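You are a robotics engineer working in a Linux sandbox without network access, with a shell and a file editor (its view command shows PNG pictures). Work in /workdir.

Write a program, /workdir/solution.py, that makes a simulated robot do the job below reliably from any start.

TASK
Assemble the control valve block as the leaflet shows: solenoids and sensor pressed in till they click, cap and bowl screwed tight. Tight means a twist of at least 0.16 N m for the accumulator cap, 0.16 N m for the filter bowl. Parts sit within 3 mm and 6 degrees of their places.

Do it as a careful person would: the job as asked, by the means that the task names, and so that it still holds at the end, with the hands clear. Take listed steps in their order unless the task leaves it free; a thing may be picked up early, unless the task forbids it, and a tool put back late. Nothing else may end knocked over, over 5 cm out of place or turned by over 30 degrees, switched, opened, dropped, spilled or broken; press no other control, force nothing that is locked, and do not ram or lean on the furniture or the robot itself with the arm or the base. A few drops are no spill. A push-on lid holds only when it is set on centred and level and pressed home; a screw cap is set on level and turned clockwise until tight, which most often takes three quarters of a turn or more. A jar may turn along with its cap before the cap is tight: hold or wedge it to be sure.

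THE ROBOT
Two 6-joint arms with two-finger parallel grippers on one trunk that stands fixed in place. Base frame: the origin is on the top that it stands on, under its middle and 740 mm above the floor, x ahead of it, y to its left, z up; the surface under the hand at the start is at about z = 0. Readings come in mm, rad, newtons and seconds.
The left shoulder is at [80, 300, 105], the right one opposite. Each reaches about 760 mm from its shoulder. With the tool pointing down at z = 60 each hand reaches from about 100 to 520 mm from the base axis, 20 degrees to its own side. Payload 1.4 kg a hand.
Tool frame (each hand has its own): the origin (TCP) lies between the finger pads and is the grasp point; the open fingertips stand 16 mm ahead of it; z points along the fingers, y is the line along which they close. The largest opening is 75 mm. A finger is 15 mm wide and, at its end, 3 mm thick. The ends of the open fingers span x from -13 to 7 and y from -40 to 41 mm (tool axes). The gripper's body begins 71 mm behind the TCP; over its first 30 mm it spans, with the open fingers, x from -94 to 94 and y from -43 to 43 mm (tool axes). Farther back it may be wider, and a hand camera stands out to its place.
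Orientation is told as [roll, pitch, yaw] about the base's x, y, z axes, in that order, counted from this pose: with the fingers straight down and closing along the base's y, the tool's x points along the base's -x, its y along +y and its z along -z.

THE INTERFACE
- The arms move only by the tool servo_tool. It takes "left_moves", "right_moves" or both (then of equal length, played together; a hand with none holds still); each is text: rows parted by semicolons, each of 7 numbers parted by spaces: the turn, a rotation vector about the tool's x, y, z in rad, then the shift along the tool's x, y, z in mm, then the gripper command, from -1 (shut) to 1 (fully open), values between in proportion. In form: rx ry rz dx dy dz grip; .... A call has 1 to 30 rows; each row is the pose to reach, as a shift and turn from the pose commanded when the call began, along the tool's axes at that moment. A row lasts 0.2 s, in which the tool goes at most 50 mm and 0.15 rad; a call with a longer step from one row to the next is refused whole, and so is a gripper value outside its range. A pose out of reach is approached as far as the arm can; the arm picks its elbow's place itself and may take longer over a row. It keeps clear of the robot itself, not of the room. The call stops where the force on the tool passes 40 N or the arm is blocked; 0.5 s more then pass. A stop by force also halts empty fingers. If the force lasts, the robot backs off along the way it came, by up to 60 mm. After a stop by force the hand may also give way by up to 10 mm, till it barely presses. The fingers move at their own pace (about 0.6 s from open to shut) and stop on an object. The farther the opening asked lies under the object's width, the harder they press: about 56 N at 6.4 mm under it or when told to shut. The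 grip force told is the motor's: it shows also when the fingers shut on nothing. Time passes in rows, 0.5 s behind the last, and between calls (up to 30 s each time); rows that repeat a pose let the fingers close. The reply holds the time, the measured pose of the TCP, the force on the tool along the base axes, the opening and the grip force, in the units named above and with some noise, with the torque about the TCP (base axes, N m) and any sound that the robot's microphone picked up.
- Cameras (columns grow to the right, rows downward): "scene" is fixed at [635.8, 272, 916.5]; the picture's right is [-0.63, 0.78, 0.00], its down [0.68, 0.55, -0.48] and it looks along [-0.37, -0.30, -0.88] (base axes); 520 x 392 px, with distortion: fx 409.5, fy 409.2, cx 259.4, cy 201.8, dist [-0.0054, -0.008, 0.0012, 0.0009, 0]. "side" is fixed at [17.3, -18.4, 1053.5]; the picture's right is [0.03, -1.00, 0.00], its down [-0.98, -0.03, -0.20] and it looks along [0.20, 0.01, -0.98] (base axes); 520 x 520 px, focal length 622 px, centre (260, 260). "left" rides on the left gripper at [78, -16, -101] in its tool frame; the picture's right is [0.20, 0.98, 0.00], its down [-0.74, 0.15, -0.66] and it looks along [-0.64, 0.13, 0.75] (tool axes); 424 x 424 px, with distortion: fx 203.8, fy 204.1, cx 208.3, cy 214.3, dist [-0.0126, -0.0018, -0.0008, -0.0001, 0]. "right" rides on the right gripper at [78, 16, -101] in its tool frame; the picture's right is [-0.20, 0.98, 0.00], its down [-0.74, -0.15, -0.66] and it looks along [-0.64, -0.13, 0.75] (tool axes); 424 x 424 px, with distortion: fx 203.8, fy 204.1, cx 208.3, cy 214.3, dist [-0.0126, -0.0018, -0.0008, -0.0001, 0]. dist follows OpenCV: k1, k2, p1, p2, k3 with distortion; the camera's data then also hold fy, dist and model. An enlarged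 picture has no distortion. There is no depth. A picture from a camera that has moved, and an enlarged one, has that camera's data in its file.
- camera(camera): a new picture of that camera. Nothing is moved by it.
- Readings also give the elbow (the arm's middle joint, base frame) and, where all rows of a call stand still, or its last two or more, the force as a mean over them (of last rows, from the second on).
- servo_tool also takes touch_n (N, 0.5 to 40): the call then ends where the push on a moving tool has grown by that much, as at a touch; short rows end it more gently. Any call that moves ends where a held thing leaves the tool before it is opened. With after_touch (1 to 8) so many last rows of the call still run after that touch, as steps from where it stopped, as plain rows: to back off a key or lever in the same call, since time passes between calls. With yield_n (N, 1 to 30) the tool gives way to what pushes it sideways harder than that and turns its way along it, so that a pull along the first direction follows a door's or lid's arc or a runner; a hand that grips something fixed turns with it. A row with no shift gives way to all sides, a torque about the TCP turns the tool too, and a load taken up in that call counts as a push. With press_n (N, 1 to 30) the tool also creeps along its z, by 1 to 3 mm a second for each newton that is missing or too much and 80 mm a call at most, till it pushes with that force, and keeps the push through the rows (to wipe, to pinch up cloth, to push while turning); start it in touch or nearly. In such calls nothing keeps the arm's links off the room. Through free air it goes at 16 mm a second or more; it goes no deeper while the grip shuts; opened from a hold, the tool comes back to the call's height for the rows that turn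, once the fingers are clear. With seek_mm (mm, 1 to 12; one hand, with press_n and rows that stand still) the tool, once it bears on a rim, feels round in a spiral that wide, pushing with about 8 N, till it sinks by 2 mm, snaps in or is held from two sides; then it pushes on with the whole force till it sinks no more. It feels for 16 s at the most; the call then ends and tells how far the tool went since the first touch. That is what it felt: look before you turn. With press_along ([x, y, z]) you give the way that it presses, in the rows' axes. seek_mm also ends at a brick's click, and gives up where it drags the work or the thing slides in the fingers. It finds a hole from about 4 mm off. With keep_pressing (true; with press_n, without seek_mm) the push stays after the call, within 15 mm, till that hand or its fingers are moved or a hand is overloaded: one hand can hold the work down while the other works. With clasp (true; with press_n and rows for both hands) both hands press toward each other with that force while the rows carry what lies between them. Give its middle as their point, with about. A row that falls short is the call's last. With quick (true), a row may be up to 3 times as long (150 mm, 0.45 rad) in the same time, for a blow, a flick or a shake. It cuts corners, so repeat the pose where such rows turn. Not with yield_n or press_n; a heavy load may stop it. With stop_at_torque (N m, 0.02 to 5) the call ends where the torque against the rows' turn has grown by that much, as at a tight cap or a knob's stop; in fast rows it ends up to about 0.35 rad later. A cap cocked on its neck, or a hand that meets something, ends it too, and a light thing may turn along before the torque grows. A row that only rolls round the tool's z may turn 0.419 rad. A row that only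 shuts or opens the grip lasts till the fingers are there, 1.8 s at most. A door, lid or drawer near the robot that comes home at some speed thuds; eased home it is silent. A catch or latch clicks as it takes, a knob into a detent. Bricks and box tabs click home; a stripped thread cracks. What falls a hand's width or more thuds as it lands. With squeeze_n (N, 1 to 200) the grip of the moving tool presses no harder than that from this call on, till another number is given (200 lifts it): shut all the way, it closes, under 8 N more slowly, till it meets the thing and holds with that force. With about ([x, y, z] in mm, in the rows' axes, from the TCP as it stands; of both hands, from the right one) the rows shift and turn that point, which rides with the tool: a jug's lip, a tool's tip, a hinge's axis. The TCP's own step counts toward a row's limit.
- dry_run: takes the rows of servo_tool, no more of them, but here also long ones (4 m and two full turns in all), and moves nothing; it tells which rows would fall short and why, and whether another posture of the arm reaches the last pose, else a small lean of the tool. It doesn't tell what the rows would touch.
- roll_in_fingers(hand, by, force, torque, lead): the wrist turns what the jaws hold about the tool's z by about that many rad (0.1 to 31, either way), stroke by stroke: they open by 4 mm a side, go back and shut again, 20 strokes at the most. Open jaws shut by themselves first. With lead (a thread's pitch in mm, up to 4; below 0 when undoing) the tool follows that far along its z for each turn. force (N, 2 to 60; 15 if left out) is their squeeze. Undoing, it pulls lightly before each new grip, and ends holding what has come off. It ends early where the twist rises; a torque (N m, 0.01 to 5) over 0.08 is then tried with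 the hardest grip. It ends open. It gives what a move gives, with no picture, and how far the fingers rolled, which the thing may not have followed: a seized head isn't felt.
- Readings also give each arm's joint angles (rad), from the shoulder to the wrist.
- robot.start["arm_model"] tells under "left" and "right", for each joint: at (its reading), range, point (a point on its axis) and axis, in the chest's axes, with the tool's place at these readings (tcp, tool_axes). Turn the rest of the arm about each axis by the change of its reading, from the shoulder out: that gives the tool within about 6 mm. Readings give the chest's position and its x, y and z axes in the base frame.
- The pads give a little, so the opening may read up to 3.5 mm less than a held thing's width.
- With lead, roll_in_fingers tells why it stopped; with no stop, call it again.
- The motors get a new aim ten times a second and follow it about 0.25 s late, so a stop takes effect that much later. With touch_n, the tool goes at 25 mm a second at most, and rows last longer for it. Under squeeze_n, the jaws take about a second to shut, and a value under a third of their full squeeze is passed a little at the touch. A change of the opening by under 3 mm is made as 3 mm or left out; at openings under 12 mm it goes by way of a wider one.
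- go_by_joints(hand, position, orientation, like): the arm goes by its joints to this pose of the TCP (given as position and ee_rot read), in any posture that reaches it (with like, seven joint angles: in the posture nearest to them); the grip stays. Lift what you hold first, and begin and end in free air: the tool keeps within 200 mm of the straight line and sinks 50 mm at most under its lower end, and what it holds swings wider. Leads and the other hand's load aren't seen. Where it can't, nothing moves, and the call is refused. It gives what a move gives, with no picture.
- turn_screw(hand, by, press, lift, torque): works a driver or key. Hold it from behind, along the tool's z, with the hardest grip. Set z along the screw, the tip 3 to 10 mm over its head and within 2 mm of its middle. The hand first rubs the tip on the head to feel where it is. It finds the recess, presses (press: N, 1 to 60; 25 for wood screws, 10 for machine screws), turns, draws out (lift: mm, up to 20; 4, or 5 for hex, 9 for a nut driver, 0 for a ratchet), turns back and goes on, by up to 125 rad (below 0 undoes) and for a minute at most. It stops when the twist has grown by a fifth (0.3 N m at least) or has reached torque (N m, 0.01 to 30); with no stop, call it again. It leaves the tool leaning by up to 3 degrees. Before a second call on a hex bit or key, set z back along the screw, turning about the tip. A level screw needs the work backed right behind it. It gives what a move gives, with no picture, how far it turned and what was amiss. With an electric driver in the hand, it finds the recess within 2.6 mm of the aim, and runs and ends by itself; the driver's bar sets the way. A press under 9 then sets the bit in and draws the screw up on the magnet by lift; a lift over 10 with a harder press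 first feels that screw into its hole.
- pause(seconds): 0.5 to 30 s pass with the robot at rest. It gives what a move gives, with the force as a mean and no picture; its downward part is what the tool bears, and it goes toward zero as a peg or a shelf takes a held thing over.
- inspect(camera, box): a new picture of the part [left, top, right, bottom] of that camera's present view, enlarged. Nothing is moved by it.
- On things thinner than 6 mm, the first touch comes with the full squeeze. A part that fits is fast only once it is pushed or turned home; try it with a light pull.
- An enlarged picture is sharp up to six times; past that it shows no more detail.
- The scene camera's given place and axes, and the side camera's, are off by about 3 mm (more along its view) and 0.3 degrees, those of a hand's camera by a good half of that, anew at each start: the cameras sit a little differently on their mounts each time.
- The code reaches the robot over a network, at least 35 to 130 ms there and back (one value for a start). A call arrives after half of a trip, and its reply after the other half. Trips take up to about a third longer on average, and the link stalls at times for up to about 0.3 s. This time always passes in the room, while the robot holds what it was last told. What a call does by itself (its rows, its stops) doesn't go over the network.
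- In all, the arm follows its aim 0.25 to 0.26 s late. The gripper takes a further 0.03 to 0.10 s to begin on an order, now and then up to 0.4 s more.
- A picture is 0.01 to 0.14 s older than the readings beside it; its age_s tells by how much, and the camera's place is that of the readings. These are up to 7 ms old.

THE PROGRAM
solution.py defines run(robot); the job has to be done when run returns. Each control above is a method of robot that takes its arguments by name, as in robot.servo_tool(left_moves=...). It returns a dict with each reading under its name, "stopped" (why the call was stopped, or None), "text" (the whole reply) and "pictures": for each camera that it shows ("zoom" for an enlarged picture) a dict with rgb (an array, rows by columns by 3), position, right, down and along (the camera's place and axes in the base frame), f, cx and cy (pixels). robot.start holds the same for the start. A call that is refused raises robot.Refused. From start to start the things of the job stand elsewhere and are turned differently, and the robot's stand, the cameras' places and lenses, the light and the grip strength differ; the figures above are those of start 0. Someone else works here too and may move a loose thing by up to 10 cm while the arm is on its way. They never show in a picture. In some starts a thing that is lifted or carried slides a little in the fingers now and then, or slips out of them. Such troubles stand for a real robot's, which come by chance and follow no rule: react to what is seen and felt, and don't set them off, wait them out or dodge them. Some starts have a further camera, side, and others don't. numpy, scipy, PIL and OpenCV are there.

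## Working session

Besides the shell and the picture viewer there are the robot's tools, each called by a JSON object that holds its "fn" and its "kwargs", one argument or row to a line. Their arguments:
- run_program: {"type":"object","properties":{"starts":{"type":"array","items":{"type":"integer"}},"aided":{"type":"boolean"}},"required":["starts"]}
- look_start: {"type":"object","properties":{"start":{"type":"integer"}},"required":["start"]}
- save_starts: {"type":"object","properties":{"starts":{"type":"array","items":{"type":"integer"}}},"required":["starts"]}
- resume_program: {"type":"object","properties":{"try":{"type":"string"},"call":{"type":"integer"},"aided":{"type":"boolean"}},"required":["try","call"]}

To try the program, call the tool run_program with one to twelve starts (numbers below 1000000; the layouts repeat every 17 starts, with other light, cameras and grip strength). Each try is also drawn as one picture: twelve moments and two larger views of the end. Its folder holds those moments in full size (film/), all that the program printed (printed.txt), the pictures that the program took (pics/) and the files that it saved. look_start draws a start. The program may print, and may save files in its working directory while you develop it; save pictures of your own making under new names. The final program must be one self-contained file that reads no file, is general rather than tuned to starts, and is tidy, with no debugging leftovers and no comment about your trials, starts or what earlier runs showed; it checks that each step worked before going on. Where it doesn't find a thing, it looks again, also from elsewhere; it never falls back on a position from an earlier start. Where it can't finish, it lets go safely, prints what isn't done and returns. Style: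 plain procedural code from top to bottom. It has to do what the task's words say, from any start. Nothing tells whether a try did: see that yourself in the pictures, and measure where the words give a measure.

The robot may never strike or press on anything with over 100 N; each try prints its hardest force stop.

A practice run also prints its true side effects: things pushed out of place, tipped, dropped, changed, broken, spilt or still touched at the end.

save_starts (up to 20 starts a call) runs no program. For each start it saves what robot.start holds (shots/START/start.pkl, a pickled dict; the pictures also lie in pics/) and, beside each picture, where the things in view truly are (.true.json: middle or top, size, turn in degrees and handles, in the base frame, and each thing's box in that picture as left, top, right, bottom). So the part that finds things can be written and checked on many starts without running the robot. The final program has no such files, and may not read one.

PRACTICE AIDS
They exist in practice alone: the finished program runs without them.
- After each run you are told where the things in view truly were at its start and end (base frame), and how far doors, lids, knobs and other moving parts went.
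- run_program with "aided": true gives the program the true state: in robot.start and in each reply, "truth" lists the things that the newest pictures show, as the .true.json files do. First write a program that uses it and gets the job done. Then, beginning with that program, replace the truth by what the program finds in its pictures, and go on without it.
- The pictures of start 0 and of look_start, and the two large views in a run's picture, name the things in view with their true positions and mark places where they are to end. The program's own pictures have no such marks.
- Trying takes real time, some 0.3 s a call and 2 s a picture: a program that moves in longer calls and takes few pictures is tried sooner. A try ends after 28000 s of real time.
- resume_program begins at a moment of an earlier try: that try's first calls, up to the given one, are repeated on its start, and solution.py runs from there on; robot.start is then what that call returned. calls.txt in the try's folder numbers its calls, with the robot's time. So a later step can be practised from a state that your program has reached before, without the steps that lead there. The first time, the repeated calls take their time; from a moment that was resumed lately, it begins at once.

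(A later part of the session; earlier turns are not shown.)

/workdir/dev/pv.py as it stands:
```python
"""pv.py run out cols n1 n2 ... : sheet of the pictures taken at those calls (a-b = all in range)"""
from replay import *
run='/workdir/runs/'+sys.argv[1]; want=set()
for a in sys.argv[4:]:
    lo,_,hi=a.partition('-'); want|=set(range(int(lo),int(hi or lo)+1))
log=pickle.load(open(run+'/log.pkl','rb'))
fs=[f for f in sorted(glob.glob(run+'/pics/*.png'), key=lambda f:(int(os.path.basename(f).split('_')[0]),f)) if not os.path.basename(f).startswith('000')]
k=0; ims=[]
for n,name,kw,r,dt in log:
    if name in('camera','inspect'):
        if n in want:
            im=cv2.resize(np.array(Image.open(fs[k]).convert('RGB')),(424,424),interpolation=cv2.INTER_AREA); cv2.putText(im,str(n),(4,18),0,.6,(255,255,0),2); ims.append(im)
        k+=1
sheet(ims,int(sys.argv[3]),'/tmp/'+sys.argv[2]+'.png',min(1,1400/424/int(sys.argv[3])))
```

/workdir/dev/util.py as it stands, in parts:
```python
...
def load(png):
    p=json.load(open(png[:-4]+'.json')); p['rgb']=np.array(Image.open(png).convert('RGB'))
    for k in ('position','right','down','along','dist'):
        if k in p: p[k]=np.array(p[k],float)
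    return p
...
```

{"fn": "run_program", "kwargs": {
  "starts": [0,3,8,5]
}}

```text
start 0: the program ran to its end; ended at 1181 s after 804 calls; force stops 0; side effects: none; picture: runs/016_start0/film.png
truly, at the start (base frame, mm): green valve spool middle [445.0, -72.0, 28.0], turned -124.0 degrees; red valve spool middle [260.0, 275.0, 32.0], turned -90.0 degrees; blue valve spool middle [406.0, 82.0, 28.0], turned 60.0 degrees; yellow valve spool middle [260.0, 235.0, 32.0], turned -90.0 degrees; accumulator piston middle [483.0, 157.0, 17.0], turned 163.0 degrees; filter cartridge middle [176.0, 47.0, 23.0], turned -176.0 degrees; shift solenoid middle [175.0, -48.0, 27.0], turned 51.0 degrees; shift solenoid middle [431.0, -131.0, 27.0], turned -118.0 degrees; shift solenoid middle [339.0, -286.0, 27.0], turned -105.0 degrees; shift solenoid middle [433.0, -258.0, 27.0], turned 65.0 degrees; accumulator cap middle [478.0, 267.0, 14.0], turned -172.0 degrees; filter bowl middle [369.0, 154.0, 26.0], turned -75.0 degrees; pressure sensor middle [108.0, -24.0, 22.0], turned -28.0 degrees; leaflet middle [595.0, -125.0, 133.0], turned -87.0 degrees; small seal box middle [635.0, -470.0, 24.0], turned -92.0 degrees; small seal bin middle [653.0, -470.0, 38.0], turned -91.0 degrees
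truly, at the end (base frame, mm): green valve spool middle [278.0, 31.0, 44.0], turned -107.0 degrees; red valve spool middle [278.0, -23.0, 44.0], turned -155.0 degrees; blue valve spool middle [278.0, -77.0, 44.0], turned 33.0 degrees; yellow valve spool middle [278.0, -131.0, 44.0], turned -137.0 degrees; accumulator piston middle [340.0, 25.0, 61.0], turned 137.0 degrees; filter cartridge middle [340.0, -58.0, 79.0], turned 153.0 degrees; shift solenoid middle [278.0, 31.0, 77.0], turned 73.0 degrees; shift solenoid middle [278.0, -131.0, 77.0], turned -76.0 degrees; shift solenoid middle [278.0, -23.0, 77.0], turned -48.0 degrees; shift solenoid middle [278.0, -77.0, 77.0], turned 96.0 degrees; accumulator cap middle [340.0, 25.0, 70.0], turned 147.0 degrees; filter bowl middle [340.0, -58.0, 82.0], turned -102.0 degrees; pressure sensor middle [340.0, -132.0, 66.0], turned -150.0 degrees; small seal box middle [635.0, -470.0, 24.0], turned -92.0 degrees; small plug box middle [635.0, -600.0, 24.0], turned -90.0 degrees; small seal bin middle [653.0, -470.0, 38.0], turned -91.0 degrees
693 the solenoid is not where it was

start 3: the program ran to its end; ended at 1069 s after 730 calls; force stops 2, the hardest at 40 N; side effects: none; picture: runs/016_start3/film.png
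truly, at the start (base frame, mm): green valve spool middle [143.0, 198.0, 28.0], turned -107.0 degrees; red valve spool middle [260.0, 475.0, 32.0], turned -90.0 degrees; blue valve spool middle [324.0, 368.0, 28.0], turned 77.0 degrees; yellow valve spool middle [260.0, 435.0, 32.0], turned -90.0 degrees; accumulator piston middle [387.0, 553.0, 17.0], turned 36.0 degrees; filter cartridge middle [186.0, 184.0, 23.0], turned -162.0 degrees; shift solenoid middle [208.0, -140.0, 27.0], turned -77.0 degrees; shift solenoid middle [400.0, 181.0, 27.0], turned 122.0 degrees; shift solenoid middle [305.0, -65.0, 27.0], turned -124.0 degrees; shift solenoid middle [221.0, -50.0, 27.0], turned 155.0 degrees; accumulator cap middle [465.0, 152.0, 14.0], turned 60.0 degrees; filter bowl middle [559.0, 492.0, 26.0], turned -144.0 degrees; pressure sensor middle [446.0, -119.0, 22.0], turned -78.0 degrees; small seal box middle [635.0, -270.0, 24.0], turned -92.0 degrees; small plug box middle [635.0, -400.0, 24.0], turned -90.0 degrees; small seal bin middle [653.0, -270.0, 38.0], turned -91.0 degrees
truly, at the end (base frame, mm): green valve spool middle [278.0, 231.0, 44.0], turned -108.0 degrees; red valve spool middle [278.0, 177.0, 44.0], turned -169.0 degrees; blue valve spool middle [278.0, 123.0, 44.0], turned 14.0 degrees; yellow valve spool middle [278.0, 69.0, 44.0], turned -168.0 degrees; accumulator piston middle [340.0, 225.0, 61.0], turned -16.0 degrees; filter cartridge middle [340.0, 142.0, 79.0], turned -174.0 degrees; shift solenoid middle [278.0, 69.0, 77.0], turned -78.0 degrees; shift solenoid middle [278.0, 231.0, 77.0], turned 107.0 degrees; shift solenoid middle [278.0, 123.0, 77.0], turned -139.0 degrees; shift solenoid middle [278.0, 177.0, 77.0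], turned 113.0 degrees; accumulator cap middle [340.0, 225.0, 70.0], turned 65.0 degrees; filter bowl middle [340.0, 142.0, 82.0], turned 166.0 degrees; pressure sensor middle [340.0, 68.0, 66.0], turned -50.0 degrees; small plug box middle [635.0, -400.0, 24.0], turned -90.0 degrees; small plug bin middle [653.0, -400.0, 38.0], turned -89.0 degrees

start 8: the program ran to its end; ended at 772 s after 475 calls; force stops 0; side effects: none; picture: runs/016_start8/film.png
truly, at the start (base frame, mm): green valve spool middle [405.0, 198.0, 28.0], turned -21.0 degrees; red valve spool middle [260.0, 275.0, 32.0], turned -90.0 degrees; blue valve spool middle [382.0, 235.0, 28.0], turned 150.0 degrees; yellow valve spool middle [260.0, 235.0, 32.0], turned -90.0 degrees; accumulator piston middle [197.0, 77.0, 17.0], turned -82.0 degrees; filter cartridge middle [423.0, 76.0, 23.0], turned 134.0 degrees; shift solenoid middle [159.0, -49.0, 27.0], turned -168.0 degrees; shift solenoid middle [319.0, -322.0, 27.0], turned -95.0 degrees; shift solenoid middle [228.0, -267.0, 27.0], turned -24.0 degrees; shift solenoid middle [308.0, -260.0, 27.0], turned -173.0 degrees; accumulator cap middle [139.0, 137.0, 14.0], turned -140.0 degrees; filter bowl middle [533.0, 325.0, 26.0], turned -63.0 degrees; pressure sensor middle [384.0, -57.0, 22.0], turned -33.0 degrees; small seal box middle [635.0, -470.0, 24.0], turned -92.0 degrees; small seal bin middle [653.0, -470.0, 38.0], turned -91.0 degrees; leaflet middle [594.0, 0.0, 133.0], turned -82.0 degrees
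truly, at the end (base frame, mm): green valve spool middle [405.0, 198.0, 28.0], turned -21.0 degrees; red valve spool middle [260.0, 275.0, 32.0], turned -90.0 degrees; blue valve spool middle [382.0, 235.0, 28.0], turned 150.0 degrees; yellow valve spool middle [260.0, 235.0, 32.0], turned -90.0 degrees; accumulator piston middle [340.0, 25.0, 61.0], turned -70.0 degrees; filter cartridge middle [340.0, -58.0, 79.0], turned 106.0 degrees; shift solenoid middle [159.0, -49.0, 27.0], turned -168.0 degrees; shift solenoid middle [319.0, -322.0, 27.0], turned -95.0 degrees; shift solenoid middle [228.0, -267.0, 27.0], turned -24.0 degrees; shift solenoid middle [308.0, -260.0, 27.0], turned -173.0 degrees; accumulator cap middle [340.0, 25.0, 70.0], turned -171.0 degrees; filter bowl middle [340.0, -58.0, 82.0], turned -116.0 degrees; pressure sensor middle [384.0, -57.0, 22.0], turned -33.0 degrees; small seal box middle [635.0, -470.0, 24.0], turned -92.0 degrees; small plug box middle [635.0, -600.0, 24.0], turned -90.0 degrees; small seal bin middle [653.0, -470.0, 38.0], turned -91.0 degrees
272 the bowl is not where it was
445 the sensor is not where it was
469 the sensor cannot be reached
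470 the sensor cannot be reached
471 the sensor cannot be reached
472 the sensor cannot be reached
473 the sensor cannot be reached

start 5: the program ran to its end; ended at 774 s after 509 calls; force stops 0; side effects: none; picture: runs/016_start5/film.png
truly, at the start (base frame, mm): green valve spool middle [463.0, 122.0, 28.0], turned 116.0 degrees; red valve spool middle [260.0, 375.0, 32.0], turned -90.0 degrees; blue valve spool middle [411.0, 189.0, 28.0], turned -116.0 degrees; yellow valve spool middle [260.0, 335.0, 32.0], turned -90.0 degrees; accumulator piston middle [360.0, 487.0, 17.0], turned -111.0 degrees; filter cartridge middle [463.0, 344.0, 23.0], turned -76.0 degrees; shift solenoid middle [253.0, -192.0, 27.0], turned -65.0 degrees; shift solenoid middle [212.0, 91.0, 27.0], turned -57.0 degrees; shift solenoid middle [314.0, -189.0, 27.0], turned 168.0 degrees; shift solenoid middle [474.0, -15.0, 27.0], turned 69.0 degrees; accumulator cap middle [183.0, 180.0, 14.0], turned 30.0 degrees; filter bowl middle [300.0, 213.0, 26.0], turned 103.0 degrees; pressure sensor middle [399.0, 6.0, 22.0], turned 135.0 degrees; small seal box middle [635.0, -370.0, 24.0], turned -92.0 degrees; small seal bin middle [653.0, -370.0, 38.0], turned -91.0 degrees; leaflet middle [634.0, 71.0, 133.0], turned -94.0 degrees
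truly, at the end (base frame, mm): green valve spool middle [463.0, 122.0, 28.0], turned 116.0 degrees; red valve spool middle [260.0, 375.0, 32.0], turned -90.0 degrees; blue valve spool middle [411.0, 189.0, 28.0], turned -116.0 degrees; yellow valve spool middle [260.0, 335.0, 32.0], turned -90.0 degrees; accumulator piston middle [340.0, 125.0, 61.0], turned -176.0 degrees; filter cartridge middle [340.0, 42.0, 79.0], turned -125.0 degrees; shift solenoid middle [253.0, -192.0, 27.0], turned -65.0 degrees; shift solenoid middle [212.0, 91.0, 27.0], turned -57.0 degrees; shift solenoid middle [314.0, -189.0, 27.0], turned 168.0 degrees; shift solenoid middle [474.0, -15.0, 27.0], turned 69.0 degrees; accumulator cap middle [340.0, 125.0, 70.0], turned 17.0 degrees; filter bowl middle [340.0, 42.0, 82.0], turned 149.0 degrees; pressure sensor middle [399.0, 6.0, 22.0], turned 135.0 degrees; small plug box middle [635.0, -500.0, 24.0], turned -90.0 degrees; small seal box middle [635.0, -370.0, 24.0], turned -92.0 degrees; small plug bin middle [653.0, -500.0, 38.0], turned -89.0 degrees
411 the sensor is not where it was
424 the sensor is not where it was
440 the sensor is not where it was
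472 the sensor is not where it was
488 the sensor is not where it was
507 the sensor is not where it was
```

```bash
cd /workdir && for r in 016_start0 016_start3; do echo == $r; grep -E "TROUBLE|STALL|search|!!|press|seat (pis|car|sen|gre|red|blu|yel|sol)|set down" runs/$r/notes.txt | cut -c1-170; done
```

```text
== 016_start0
88 seat piston [-0.15 -0.1   0.86] [-0.94  0.49] share 0.64 93
263 level 8.9 STALL
273 level 8.1 STALL
283 level 9.5 STALL
291 level 9.6 STALL
309 seat cartridge [-0.21  0.18 -0.04] [-0.07  0.11] share 0.79 134
493 press 18 [-0.78 -0.32 -1.8 ] [-6.3 -3.2 17.3] 
494    !! None False heard: snap 16.5 [-9.8 -5.3 23. ]
494 press 24 [-0.24  0.06 -4.23] [-9.8 -5.3 23. ] heard: snap
497    !! None True  26.5 [-1.6 -0.9 -0.6]
499 seat sensor [0.1  0.2  0.26] [-0.14 -0.01] share 0.94 125
534 seat green [ 0.13 -0.08 -0.17] [ 0.05 -0.01] share 0.96 69
575 seat red [ 0.07 -0.13 -0.48] [ 0.2  -0.11] share 0.94 66
614 seat blue [-0.04  0.16 -0.3 ] [0.04 0.08] share 0.97 69
653 seat yellow [-0.09 -0.18 -0.25] [ 0.13 -0.04] share 0.94 67
684    !! None False heard: snap 27.5 [-2.1  3.1 16.2]
684 press 18 [ 0.43  0.22 -3.02] [-2.1  3.1 16.2] heard: snap
686    !! None True  36.2 [-2.1  2.8  6.9]
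687    !! None True  36.5 [-0.8  1.1 -1.1]
689 seat solenoid [ 0.59 -0.54 -0.25] [-0.31  0.13] share 0.75 171
693 TROUBLE the solenoid is not where it was
721    !! None False heard: snap 27.5 [-2.  -2.  15.1]
721 press 18 [-0.37 -0.15 -3.2 ] [-2.  -2.  15.1] heard: snap
724    !! None True  36.5 [-0.4 -0.2 -0.2]
726 seat solenoid [0.1  0.07 0.69] [-0.13 -0.14] share 0.80 140
755    !! None False heard: snap 27.5 [-5.1 -5.2 16.7]
755 press 18 [-0.46 -0.13 -3.01] [-5.1 -5.2 16.7] heard: snap
757    !! None True  36.5 [-0.7 -3.2  9. ]
760 seat solenoid [ 0.27  0.13 -0.12] [0.25 0.46] share 0.77 147
768 search solenoid 135 4 merit 0.52 [ 463.   -185.27   26.5 ] [0. 0. 1.]
798    !! None False heard: snap 27.5 [-2.4 -3.5 16.3]
798 press 18 [-0.47 -0.04 -3.21] [-2.4 -3.5 16.3] heard: snap
800    !! None True  36.5 [-3.2 -2.7  7. ]
803 seat solenoid [0.28 0.65 0.09] [-0.34 -0.4 ] share 0.81 157
== 016_start3
78 seat piston [-0.14 -0.05  0.87] [-1.03  0.01] share 0.64 82
260 seat cartridge [ 0.09  0.19 -0.18] [-0.16  0.01] share 0.71 119
446 press 18 [-0.29 -1.6  -5.86] [-1.2 -2.4 15.4] 
447    !! None False heard: snap 16.4 [-4.4 -5.1 20.8]
447 press 24 [-0.57  0.5  -1.83] [-4.4 -5.1 20.8] heard: snap
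449    !! stopped in row 1 (right hand): the force on the tool passed its limit at 40 N (the readings are from after the stop); the commanded pose is now the measured one
452 seat sensor [ 0.01 -0.01  0.41] [-0.19  0.01] share 0.86 194
487 seat green [ 0.14 -0.11 -0.47] [ 0.08 -0.07] share 0.92 65
521 seat red [ 0.08 -0.06 -0.44] [ 0.02 -0.08] share 0.92 65
558 seat blue [ 0.14 -0.09 -0.45] [ 0.15 -0.04] share 0.94 67
591 seat yellow [-0.18 -0.   -0.79] [0.03 0.08] share 0.96 68
619    !! None False heard: snap 27.2 [-0.5 -0.5 16.6]
619 press 18 [-0.41 -0.05 -2.5 ] [-0.5 -0.5 16.6] heard: snap
621    !! stopped in row 2 (left hand): the force on the tool passed its limit at 40 N (the readings are from after the stop); the commanded pose is now the measured one 
624 seat solenoid [-0.1   0.    1.84] [-1.1   0.19] share 0.82 187
653    !! None False heard: snap 27.2 [-1.6  1.7 17.6]
653 press 18 [-0.27  0.52 -3.67] [-1.6  1.7 17.6] heard: snap
656    !! None True  36.4 [-0.4  0.4 -0.8]
658 seat solenoid [-0.09 -0.27  0.13] [-0.08  0.37] share 0.76 111
691    !! None False heard: snap 27.2 [-3.1 -3.3 13.1]
691 press 18 [ 0.48 -0.42 -5.59] [-3.1 -3.3 13.1] heard: snap
694    !! None True  36.4 [-1.  -1.7 -0.2]
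696 seat solenoid [ 0.46  0.51 -0.17] [0.32 0.33] share 0.77 108
724    !! None False heard: snap 27.2 [-2.6  4.3 16.5]
724 press 18 [ 0.23  0.3  -3.35] [-2.6  4.3 16.5] heard: snap
726    !! None True  36.4 [-0.6  0.6  7.2]
727    !! None True  36.4 [-1.5  2.  -1.2]
729 seat solenoid [ 0.05 -0.47  0.27] [-0.23  0.33] share 0.75 183
```

```bash
cd /workdir && for r in 016_start8 016_start5; do echo == $r; grep -E "block|TROUBLE|STALL|search|!!|examine (sensor|bowl)|tilted|===== (sensor|bowl)|set down" runs/$r/notes.txt | cut -c1-200; done
```

```text
== 016_start8
48 block [313.24 -48.38   0.  ] [('solenoid', array([163.  , -47.38]), True), ('bowl', array([538.  , 327.62]), True), ('solenoid', array([ 232.  , -266.38]), True), ('cap', array([142.  , 138.62]), T
52    tilted [202.24  77.38  15.31] [ 0.08 -0.09  0.99] share 0.55 139
56    tilted [201.44  77.82  16.76] [ 0.1  -0.1   0.99] share 0.48 121
239    tilted [426.26  78.2   23.44] [ 0.07 -0.03  1.  ] share 0.54 147
269 ===== bowl left [-0.06  0.65  1.31  0.81  1.57 -0.  ] []
272 examine bowl merit 0.03 moved [  2.87 -11.32   0.25] at [540.87 316.3   26.25] [-0.  0.  1.] share 0.04 9
272    tilted [540.32 314.76  26.47] [ 0.13 -0.16  0.98] share 0.05 12
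272 TROUBLE the bowl is not where it was
281 search bowl 135 4 merit 0.61 [583.   296.97  26.  ] [0. 0. 1.]
281 ===== bowl left [ 0.01  0.86  0.94  0.97  1.57 -0.  ] []
284 examine bowl merit 0.58 moved [-0.6  -1.02  0.67] at [582.4  295.95  26.67] [-0. -0.  1.] share 0.86 216
288 examine bowl merit 0.41 moved [-0.07  0.09 -0.3 ] at [582.32 296.04  26.37] [-0. -0.  1.] share 0.87 210
441 ===== sensor left [-0.29 -0.31  2.44  0.94  1.08 -1.42] []
445 examine sensor merit 0.12 moved [ 0.71  4.27 -0.2 ] at [256.71 313.89  21.8 ] [ 0. -0.  1.] share 0.21 42
445    tilted [255.79 314.1   22.16] [-0.23  0.03  0.97] share 0.19 37
445 TROUBLE the sensor is not where it was
452 search sensor 135 3 merit 0.14 [268.  194.8  22. ] [0. 0. 1.]
469 search sensor 240 8 merit 0.17 [265.   152.88  22.  ] [0. 0. 1.]
469 TROUBLE the sensor cannot be reached
470 TROUBLE the sensor cannot be reached
471 TROUBLE the sensor cannot be reached
472 TROUBLE the sensor cannot be reached
473 TROUBLE the sensor cannot be reached
== 016_start5
44 block [302.78  49.67  -0.  ] [('cartridge', array([457.  , 341.67]), True), ('solenoid', array([205.  ,  89.67]), True), ('cap', array([178.  , 179.67]), True), ('solenoid', array([469.  , -15.33])
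52    tilted [354.13 487.05  18.09] [0.08 0.05 1.  ] share 0.51 131
254 ===== bowl left [ 0.27 -0.08  2.24  0.88  1.22 -1.27] []
257 examine bowl merit 0.39 moved [-0.88  0.71  0.98] at [294.12 213.38  26.98] [-0.  0.  1.] share 0.88 222
261 examine bowl merit 0.49 moved [ 0.38 -0.4  -0.74] at [294.5  212.98  26.24] [-0.  0.  1.] share 0.95 232
408 ===== sensor left [0.72 0.65 1.28 1.02 1.74 0.74] []
411 examine sensor merit 0.21 moved [11.74  3.08 -0.82] at [405.74   8.74  21.18] [-0. -0.  1.] share 0.13 30
411    tilted [405.29   7.78  21.87] [ 0.02 -0.18  0.98] share 0.16 37
411 TROUBLE the sensor is not where it was
421 search sensor 135 4 merit 0.30 [265.   -24.56  78.  ] [0. 0. 1.]
421 ===== sensor right [0.93 0.09 1.86 0.82 1.57 0.  ] []
424 examine sensor merit 0.13 moved [ -5.7  -11.99  -0.95] at [259.3  -36.55  77.05] [-0. -0.  1.] share 0.14 32
424    tilted [258.67 -37.17  78.78] [-0.17 -0.17  0.97] share 0.22 49
424 TROUBLE the sensor is not where it was
436 search sensor 135 5 merit 0.18 [262.   -36.74  78.  ] [0. 0. 1.]
436 ===== sensor right [0.92 0.04 1.91 0.82 1.57 0.  ] []
440 examine sensor merit 0.18 moved [ 0.08 -5.58 -1.04] at [262.08 -42.32  76.96] [-0. -0.  1.] share 0.16 38
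440    tilted [262.12 -42.87  77.05] [ 0.02 -0.14  0.99] share 0.21 49
440 TROUBLE the sensor is not where it was
452 search sensor 135 5 merit 0.15 [274.   65.4  66.5] [-0.98  0.2   0.  ]
469 search sensor 240 8 merit 0.18 [253.  -30.5  78. ] [0. 0. 1.]
469 ===== sensor right [0.95 0.04 1.91 0.82 1.57 0.  ] []
472 examine sensor merit 0.16 moved [  5.73 -10.66  -0.48] at [258.73 -41.16  77.52] [-0. -0.  1.] share 0.16 38
472    tilted [258.99 -41.68  79.09] [-0.03 -0.2   0.98] share 0.21 48
472 TROUBLE the sensor is not where it was
484 search sensor 135 5 merit 0.19 [259.   80.5  78. ] [0. 0. 1.]
484 ===== sensor right [1.09 0.42 1.44 0.91 1.57 0.  ] []
488 examine sensor merit 0.09 moved [  1.22 -11.69   0.39] at [260.22  68.81  78.39] [-0.  0.  1.] share 0.12 29
488    tilted [261.12  68.68  78.13] [-0.   -0.21  0.98] share 0.19 43
488 TROUBLE the sensor is not where it was
500 search sensor 135 5 merit 0.24 [391.     5.56  22.  ] [0. 0. 1.]
500 ===== sensor left [0.73 0.64 1.3  1.01 1.74 0.74] []
503 examine sensor merit 0.11 moved [4.06 1.51 0.72] at [395.06   7.08  22.72] [-0.  0.  1.] share 0.59 137
503    tilted [395.35   7.11  22.06] [-0.22 -0.04  0.97] share 0.40 89
507 examine sensor merit 0.00 moved [-2.95 -2.42  0.04] at [392.11   4.66  22.77] [-0.  0.  1.] share 0.12 29
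507    tilted [393.21   6.26  22.82] [0.05 0.01 1.  ] share 0.36 88
507 TROUBLE the sensor is not where it was
```

```bash
cd /workdir && for r in 016_start0 016_start3 016_start5 016_start8; do echo == $r; grep -E " level|seat (cap|bowl)|screw" runs/$r/notes.txt | awk '{printf "%s | ", $0}' | sed 's/share//g; s/seat//g; s/\[[^]]*\] *\[[^]]*\]/&/g' | cut -c1-2300; echo; done; python3 - <<'EOF'
import pickle
log=pickle.load(open('/workdir/runs/016_start3/log.pkl','rb'))
print('\n'.join(l for l in log[447][3]['text'].splitlines() if not l.startswith(('left_','chest'))))
for n in (445,446,447,448,449,450): r=log[n][3]; print(n,r['right_position'],r['right_ee_rot'],r['right_contact_force'],r['right_grip_width'])
EOF
grep -A14 -E "^(425|426) " runs/016_start3/notes.txt | head -0; sed -n '/===== bowl/,/===== sensor/p' runs/016_start3/notes.txt | grep turn | tail -22
```

```text
== 016_start0
83 level -5.2  | 116 level 6.5  | 121  cap [-0.87  0.51  7.34] [-0.34  0.15]  0.97 138 | 121 screw left 0.0 1.6 -1.6000000000000028 | 142  cap [0.18 0.4  5.96] [0.05 0.16]  0.91 137 | 160  cap [0.27 0.41 5.07] [-0.05  0.17]  0.92 142 | 180  cap [0.2  0.4  4.04] [-0.03  0.21]  0.91 144 | 198  cap [0.12 0.33 2.93] [0.12 0.11]  0.91 146 | 216  cap [0.2  0.4  2.04] [0.06 0.15]  0.82 135 | 239  cap [-0.04  0.41  0.9 ] [-0.01  0.24]  0.89 142 | 263 level 8.9 STALL | 273 level 8.1 STALL | 283 level 9.5 STALL | 291 level 9.6 STALL | 304 level 1.6  | 346 level 6.3  | 351  bowl [-0.52  0.46  7.12] [-0.26  0.19]  0.87 179 | 351 screw right 0.0 1.6 -1.6000000000000028 | 372  bowl [-0.18  0.42  5.95] [-0.13  0.01]  0.96 173 | 391  bowl [-0.21  0.45  5.06] [-0.18  0.04]  0.97 176 | 409  bowl [-0.25  0.44  4.06] [-0.21  0.08]  0.94 163 | 427  bowl [-0.25  0.44  2.97] [-0.17  0.09]  0.98 164 | 445  bowl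 [-0.24  0.43  2.01] [-0.2   0.11]  0.96 173 | 468  bowl [-0.37  0.36  1.15] [-0.2   0.12]  0.98 188 | 492 level -10.7  | 529 level -32.5  | 570 level -32.3  | 609 level -33.7  | 648 level -32.6  | 683 level -5.2  | 720 level -4.4  | 754 level -4.4  | 797 level -4.4  | 

== 016_start3
73 level -4.3  | 104 level 6.7  | 109  cap [-0.95  0.12  7.42] [-0.27  0.09]  0.96 101 | 109 screw left 0.0 1.6 -1.6000000000000028 | 129  cap [-0.14  0.53  6.14] [-0.15  0.24]  0.95 150 | 147  cap [-0.14  0.56  5.1 ] [-0.16  0.26]  0.97 150 | 165  cap [-0.15  0.53  4.09] [-0.17  0.22]  0.96 156 | 183  cap [-0.16  0.53  3.09] [-0.16  0.26]  0.98 157 | 201  cap [-0.15  0.5   2.1 ] [-0.24  0.26]  0.96 158 | 226  cap [-0.17  0.57  1.34] [-0.3   0.27]  0.92 147 | 255 level -0.1  | 296 level 6.0  | 301  bowl [-0.59  0.1   6.94] [-0.47  0.21]  0.95 204 | 301 screw left 0.0 1.6 -1.6000000000000028 | 321  bowl [0.07 0.46 5.97] [-0.2   0.28]  0.97 183 | 341  bowl [0.05 0.5  5.  ] [-0.16  0.28]  0.96 184 | 359  bowl [-0.    0.43  3.85] [-0.16  0.22]  0.97 183 | 377  bowl [0.04 0.46 2.87] [-0.1   0.28]  0.94 179 | 395  bowl [0.01 0.47 1.83] [-0.14  0.23]  0.97 185 | 419  bowl [-0.11  0.34  0.81] [-0.18  0.28]  0.98 189 | 445 level -7.1  | 482 level -32.9  | 516 level -33.0  | 553 level -32.9  | 586 level -24.2  | 618 level -4.8  | 652 level -3.7  | 690 level -2.6  | 723 level -4.2  | 

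== 016_start5
69 level -4.8  | 103 level 6.3  | 108  cap [-1.06  0.46  6.89] [-0.34  0.12]  0.95 139 | 108 screw left 0.0 1.6 -1.6000000000000028 | 128  cap [0.03 0.43 6.06] [-0.04  0.19]  0.96 153 | 146  cap [-0.04  0.38  4.94] [0.04 0.18]  0.94 152 | 164  cap [0.   0.41 4.04] [-0.07  0.2 ]  0.96 155 | 185  cap [-0.03  0.48  3.09] [-0.07  0.09]  0.91 150 | 203  cap [-0.06  0.44  1.99] [-0.05  0.16]  0.98 163 | 226  cap [-0.16  0.49  1.11] [-0.11  0.17]  0.92 151 | 249 level 1.0  | 286 level 6.2  | 291  bowl [-0.63  0.39  7.18] [-0.31  0.17]  0.97 192 | 291 screw left 0.0 1.6 -1.6000000000000028 | 311  bowl [0.15 0.39 6.08] [-0.19  0.12]  0.95 189 | 329  bowl [0.24 0.42 5.2 ] [-0.17  0.15]  0.97 198 | 347  bowl [0.22 0.41 4.12] [-0.17  0.1 ]  0.95 198 | 365  bowl [0.22 0.33 3.04] [-0.16  0.11]  0.95 189 | 384  bowl [0.25 0.37 2.04] [-0.16  0.16]  0.96 194 | 407  bowl [0.13 0.41 0.98] [-0.14  0.18]  0.98 198 | 

== 016_start8
76 level -5.6  | 112 level 6.6  | 117  cap [-0.73 -0.59  7.33] [-0.26 -0.18]  0.91 110 | 117 screw left 0.15 1.6 -1.6000000000000028 | 138  cap [0.22 0.38 5.79] [-0.05  0.22]  0.93 139 | 156  cap [0.26 0.36 4.8 ] [-0.11  0.21]  0.91 137 | 176  cap [0.16 0.29 3.69] [-0.01  0.27]  0.95 140 | 194  cap [0.14 0.26 2.65] [-0.05  0.3 ]  0.94 142 | 212  cap [0.16 0.31 1.67] [-0.05  0.23]  0.82 127 | 235  cap [-0.07  0.24  0.68] [-0.03  0.24]  0.93 140 | 264 level 0.4  | 316 level 6.3  | 321  bowl [-0.57  0.6   7.2 ] [-0.34  0.13]  0.95 204 | 321 screw right 0.0 1.6 -1.6000000000000028 | 343  bowl [-0.17  0.6   6.16] [-0.11  0.24]  0.95 183 | 362  bowl [-0.15  0.52  5.05] [-0.1   0.22]  0.96 183 | 380  bowl [-0.09  0.47  3.91] [-0.08  0.21]  0.94 178 | 399  bowl [-0.08  0.41  2.68] [0.14 0.05]  0.92 171 | 418  bowl [-0.14  0.41  1.86] [-0.06  0.21]  0.96 185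 | 440  bowl [-0.29  0.36  1.01] [-0.16  0.22]  0.91 167 | 

t: 688.7
right_position: [338.7, 63.0, 80.9]
right_ee_rot: [0.023, -0.431, 0.916]
right_contact_force: [-4.4, -5.1, 20.8]
right_mean force: [-3.14, -3.8, 19.95]
right_wrist_torque: [-0.31, 0.15, 0.03]
right_grip_width: 16.4
right_grasp_force: 58.2
right_joint angles: [0.908, 0.497, 0.0, 1.391, 0.824, 1.545, -0.009]
right_elbow: [150.2, -185.0, 337.1]
right joints allow a turn about the tool's z of: [2.094, -2.094]
heard: snap
445 [339.7, 64.1, 88.8] [0.023, -0.359, 0.918] [0.9, 1.9, 0.1] 16.4
446 [339.3, 62.5, 82.8] [0.023, -0.401, 0.916] [-1.2, -2.4, 15.4] 16.4
447 [338.7, 63.0, 80.9] [0.023, -0.431, 0.916] [-4.4, -5.1, 20.8] 16.4
448 [338.7, 63.0, 80.9] [0.023, -0.431, 0.916] [-2.9, -5.0, 19.3] 16.4
449 [339.1, 65.2, 74.6] [0.021, -0.42, 0.92] [1.1, 0.2, 0.6] 26.4
450 [340.6, 66.6, 115.9] [0.021, -0.428, 0.92] [-0.7, -1.2, -0.5] 26.4
387    turn -0.50 [  0.29  -0.33  -1.84 -12.48] 0.06 [ 0.1 -1.2  0.9] 44.0
388    turn -0.80 [  0.11  -0.18  -1.95 -17.48] 0.0 [ 0.6 -1.   0.4] 44.0
389    turn -1.10 [ -0.01  -0.63  -1.76 -19.49] 0.04 [-0.5 -0.5  1.9] 44.0
390    turn -1.40 [  0.1   -0.85  -1.85 -13.56] 0.04 [-0.1 -3.   1.2] 44.0
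391    turn -1.60 [  0.25  -0.42  -1.84 -12.61] 0.05 [ 0.3 -1.2  0.9] 44.0
399    turn 1.30 [  0.14  -0.09  -2.69 -18.64] 0.05 [ 0.6 -1.2  1.3] 44.0
400    turn 1.00 [  0.1   -0.11  -2.85 -15.66] 0.03 [ 0.2 -0.6  1.1] 44.0
401    turn 0.70 [  0.11  -0.3   -2.35 -14.62] 0.04 [-0.4 -1.1  1.1] 44.0
402    turn 0.40 [ -0.2   -0.16  -2.57 -12.57] 0.0 [ 0.5 -1.9  2.3] 44.0
403    turn 0.10 [ -0.04   0.15  -2.51 -12.54] 0.06 [ 1.3 -0.5  2.2] 44.0
404    turn -0.20 [ -0.06  -0.13  -2.4  -10.49] 0.02 [ 0.2 -1.8  0.5] 44.0
405    turn -0.50 [  0.2    0.26  -2.39 -10.49] -0.02 [ 2.7 -1.3  2.6] 44.0
406    turn -0.80 [  0.32   0.39  -2.4  -10.49] 0.06 [ 1.8 -0.9  1.7] 44.0
407    turn -1.10 [  0.21   0.55  -2.2  -20.51] 0.13 [ 1.9 -1.3  1.9] 44.0
408    turn -1.14 [  0.38   0.74  -2.32 -22.53] 0.21 [ 3.1 -2.1  2.7] 44.0
409    turn -1.18 [  0.33   0.64  -2.24 -25.53] 0.21 [ 1.4 -2.3  2.4] 44.0
410    turn -1.22 [  0.16  -0.65  -1.89 -29.51] 0.31 [-2.1 -0.8  0.5] 44.0
411    turn -1.26 [  0.43   0.63  -1.99 -28.54] 0.22 [ 0.3 -0.9  1.6] 44.0
412    turn -1.30 [  0.39   0.54  -2.01 -35.56] 0.31 [ 2.7 -2.7  2.9] 44.0
413    turn -1.34 [  0.24  -0.7   -2.35 -28.59] 0.34 [ 2.5 -3.6  3.5] 44.0
414    turn -1.38 [  0.37   0.42  -2.26 -31.59] 0.27 [ 2.9 -1.9  2.3] 44.0
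415    turn -1.42 [  0.35   0.19  -2.07 -63.65] 0.55 [ 3.8 -2.4  2.3] 44.0
```

```bash
cd /workdir/dev && python3 pv.py 016_start5 a 3 410 411 502 503 506 507 && python3 pv.py 016_start8 b 4 8-48
```

```text
(no output)
```

```bash
cd /workdir; ls; wc -l src/*.py dev/*.py; cat dev/mk.sh; cat dev/shim.py
```

```text
__pycache__
dev
pics
runs
shots
solution.py
src
start0
   273 src/a_base.py
   236 src/b_pics.py
   243 src/b_pics2.py
   123 src/c_move.py
   231 src/d_plan.py
   109 src/e_find.py
   355 src/f_work.py
    18 dev/basic.py
    19 dev/e1.py
    26 dev/e2.py
    45 dev/e3.py
    36 dev/e4.py
    29 dev/e5.py
    79 dev/e6.py
    36 dev/e7.py
     2 dev/e8.py
    24 dev/e9.py
    21 dev/fake.py
    27 dev/fit0.py
    46 dev/geo.py
    31 dev/kin.py
    42 dev/kin0.py
    41 dev/pnp.py
    22 dev/prof.py
    14 dev/pv.py
    61 dev/replay.py
    17 dev/res.py
    34 dev/shim.py
    24 dev/t1.py
    22 dev/t10.py
    21 dev/t11.py
    29 dev/t12.py
    17 dev/t13.py
    20 dev/t2.py
    15 dev/t3.py
    68 dev/t4.py
    21 dev/t5.py
    31 dev/t6.py
    14 dev/t7.py
    14 dev/t8.py
    20 dev/t9.py
    22 dev/util.py
  2578 total
#!/bin/bash
cd /workdir; cat src/[a-y]_*.py "$@" dev/shim.py > solution.py; python3 -m py_compile solution.py

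# ---------------- dev recorder (not part of the final program) ----------------
import pickle as _pk, time as _tm, traceback as _tb
_LOG = open('notes.txt', 'w')
np.set_printoptions(precision=2, suppress=True, linewidth=250)
def note(*a): print(S.robot.n, *a, file=_LOG, flush=True)
def checkpoint():
    d = {k: v for k, v in vars(S).items() if k != 'robot'}
    _pk.dump(d, open('state_%d.pkl' % S.robot.n, 'wb'))
class _Rec:
    def __init__(s, robot):
        s._r = robot; s.start = robot.start; s.Refused = robot.Refused; s.log = []; s.n = 0
        s._add('start', {}, robot.start, 0)
    def _add(s, name, kw, r, dt):
        d = {k: v for k, v in r.items() if k != 'pictures'}
        d['cams'] = {c: {k: v for k, v in p.items() if k != 'rgb'} for c, p in dict(r.get('pictures') or {}).items()} if name in ('start', 'camera', 'inspect') else {}
        s.log.append((s.n, name, kw, d, dt))
    def __getattr__(s, name):
        f = getattr(s._r, name)
        def g(**kw):
            t = _tm.time(); s.n += 1
            r = f(**kw)
            s._add(name, kw, r, _tm.time() - t)
            return r
        return g
_run = run
def run(robot):
    rec = _Rec(robot)
    try:
        _run(rec)
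    except Exception:
        print(_tb.format_exc())
    finally:
        _pk.dump(rec.log, open('log.pkl', 'wb'))
```

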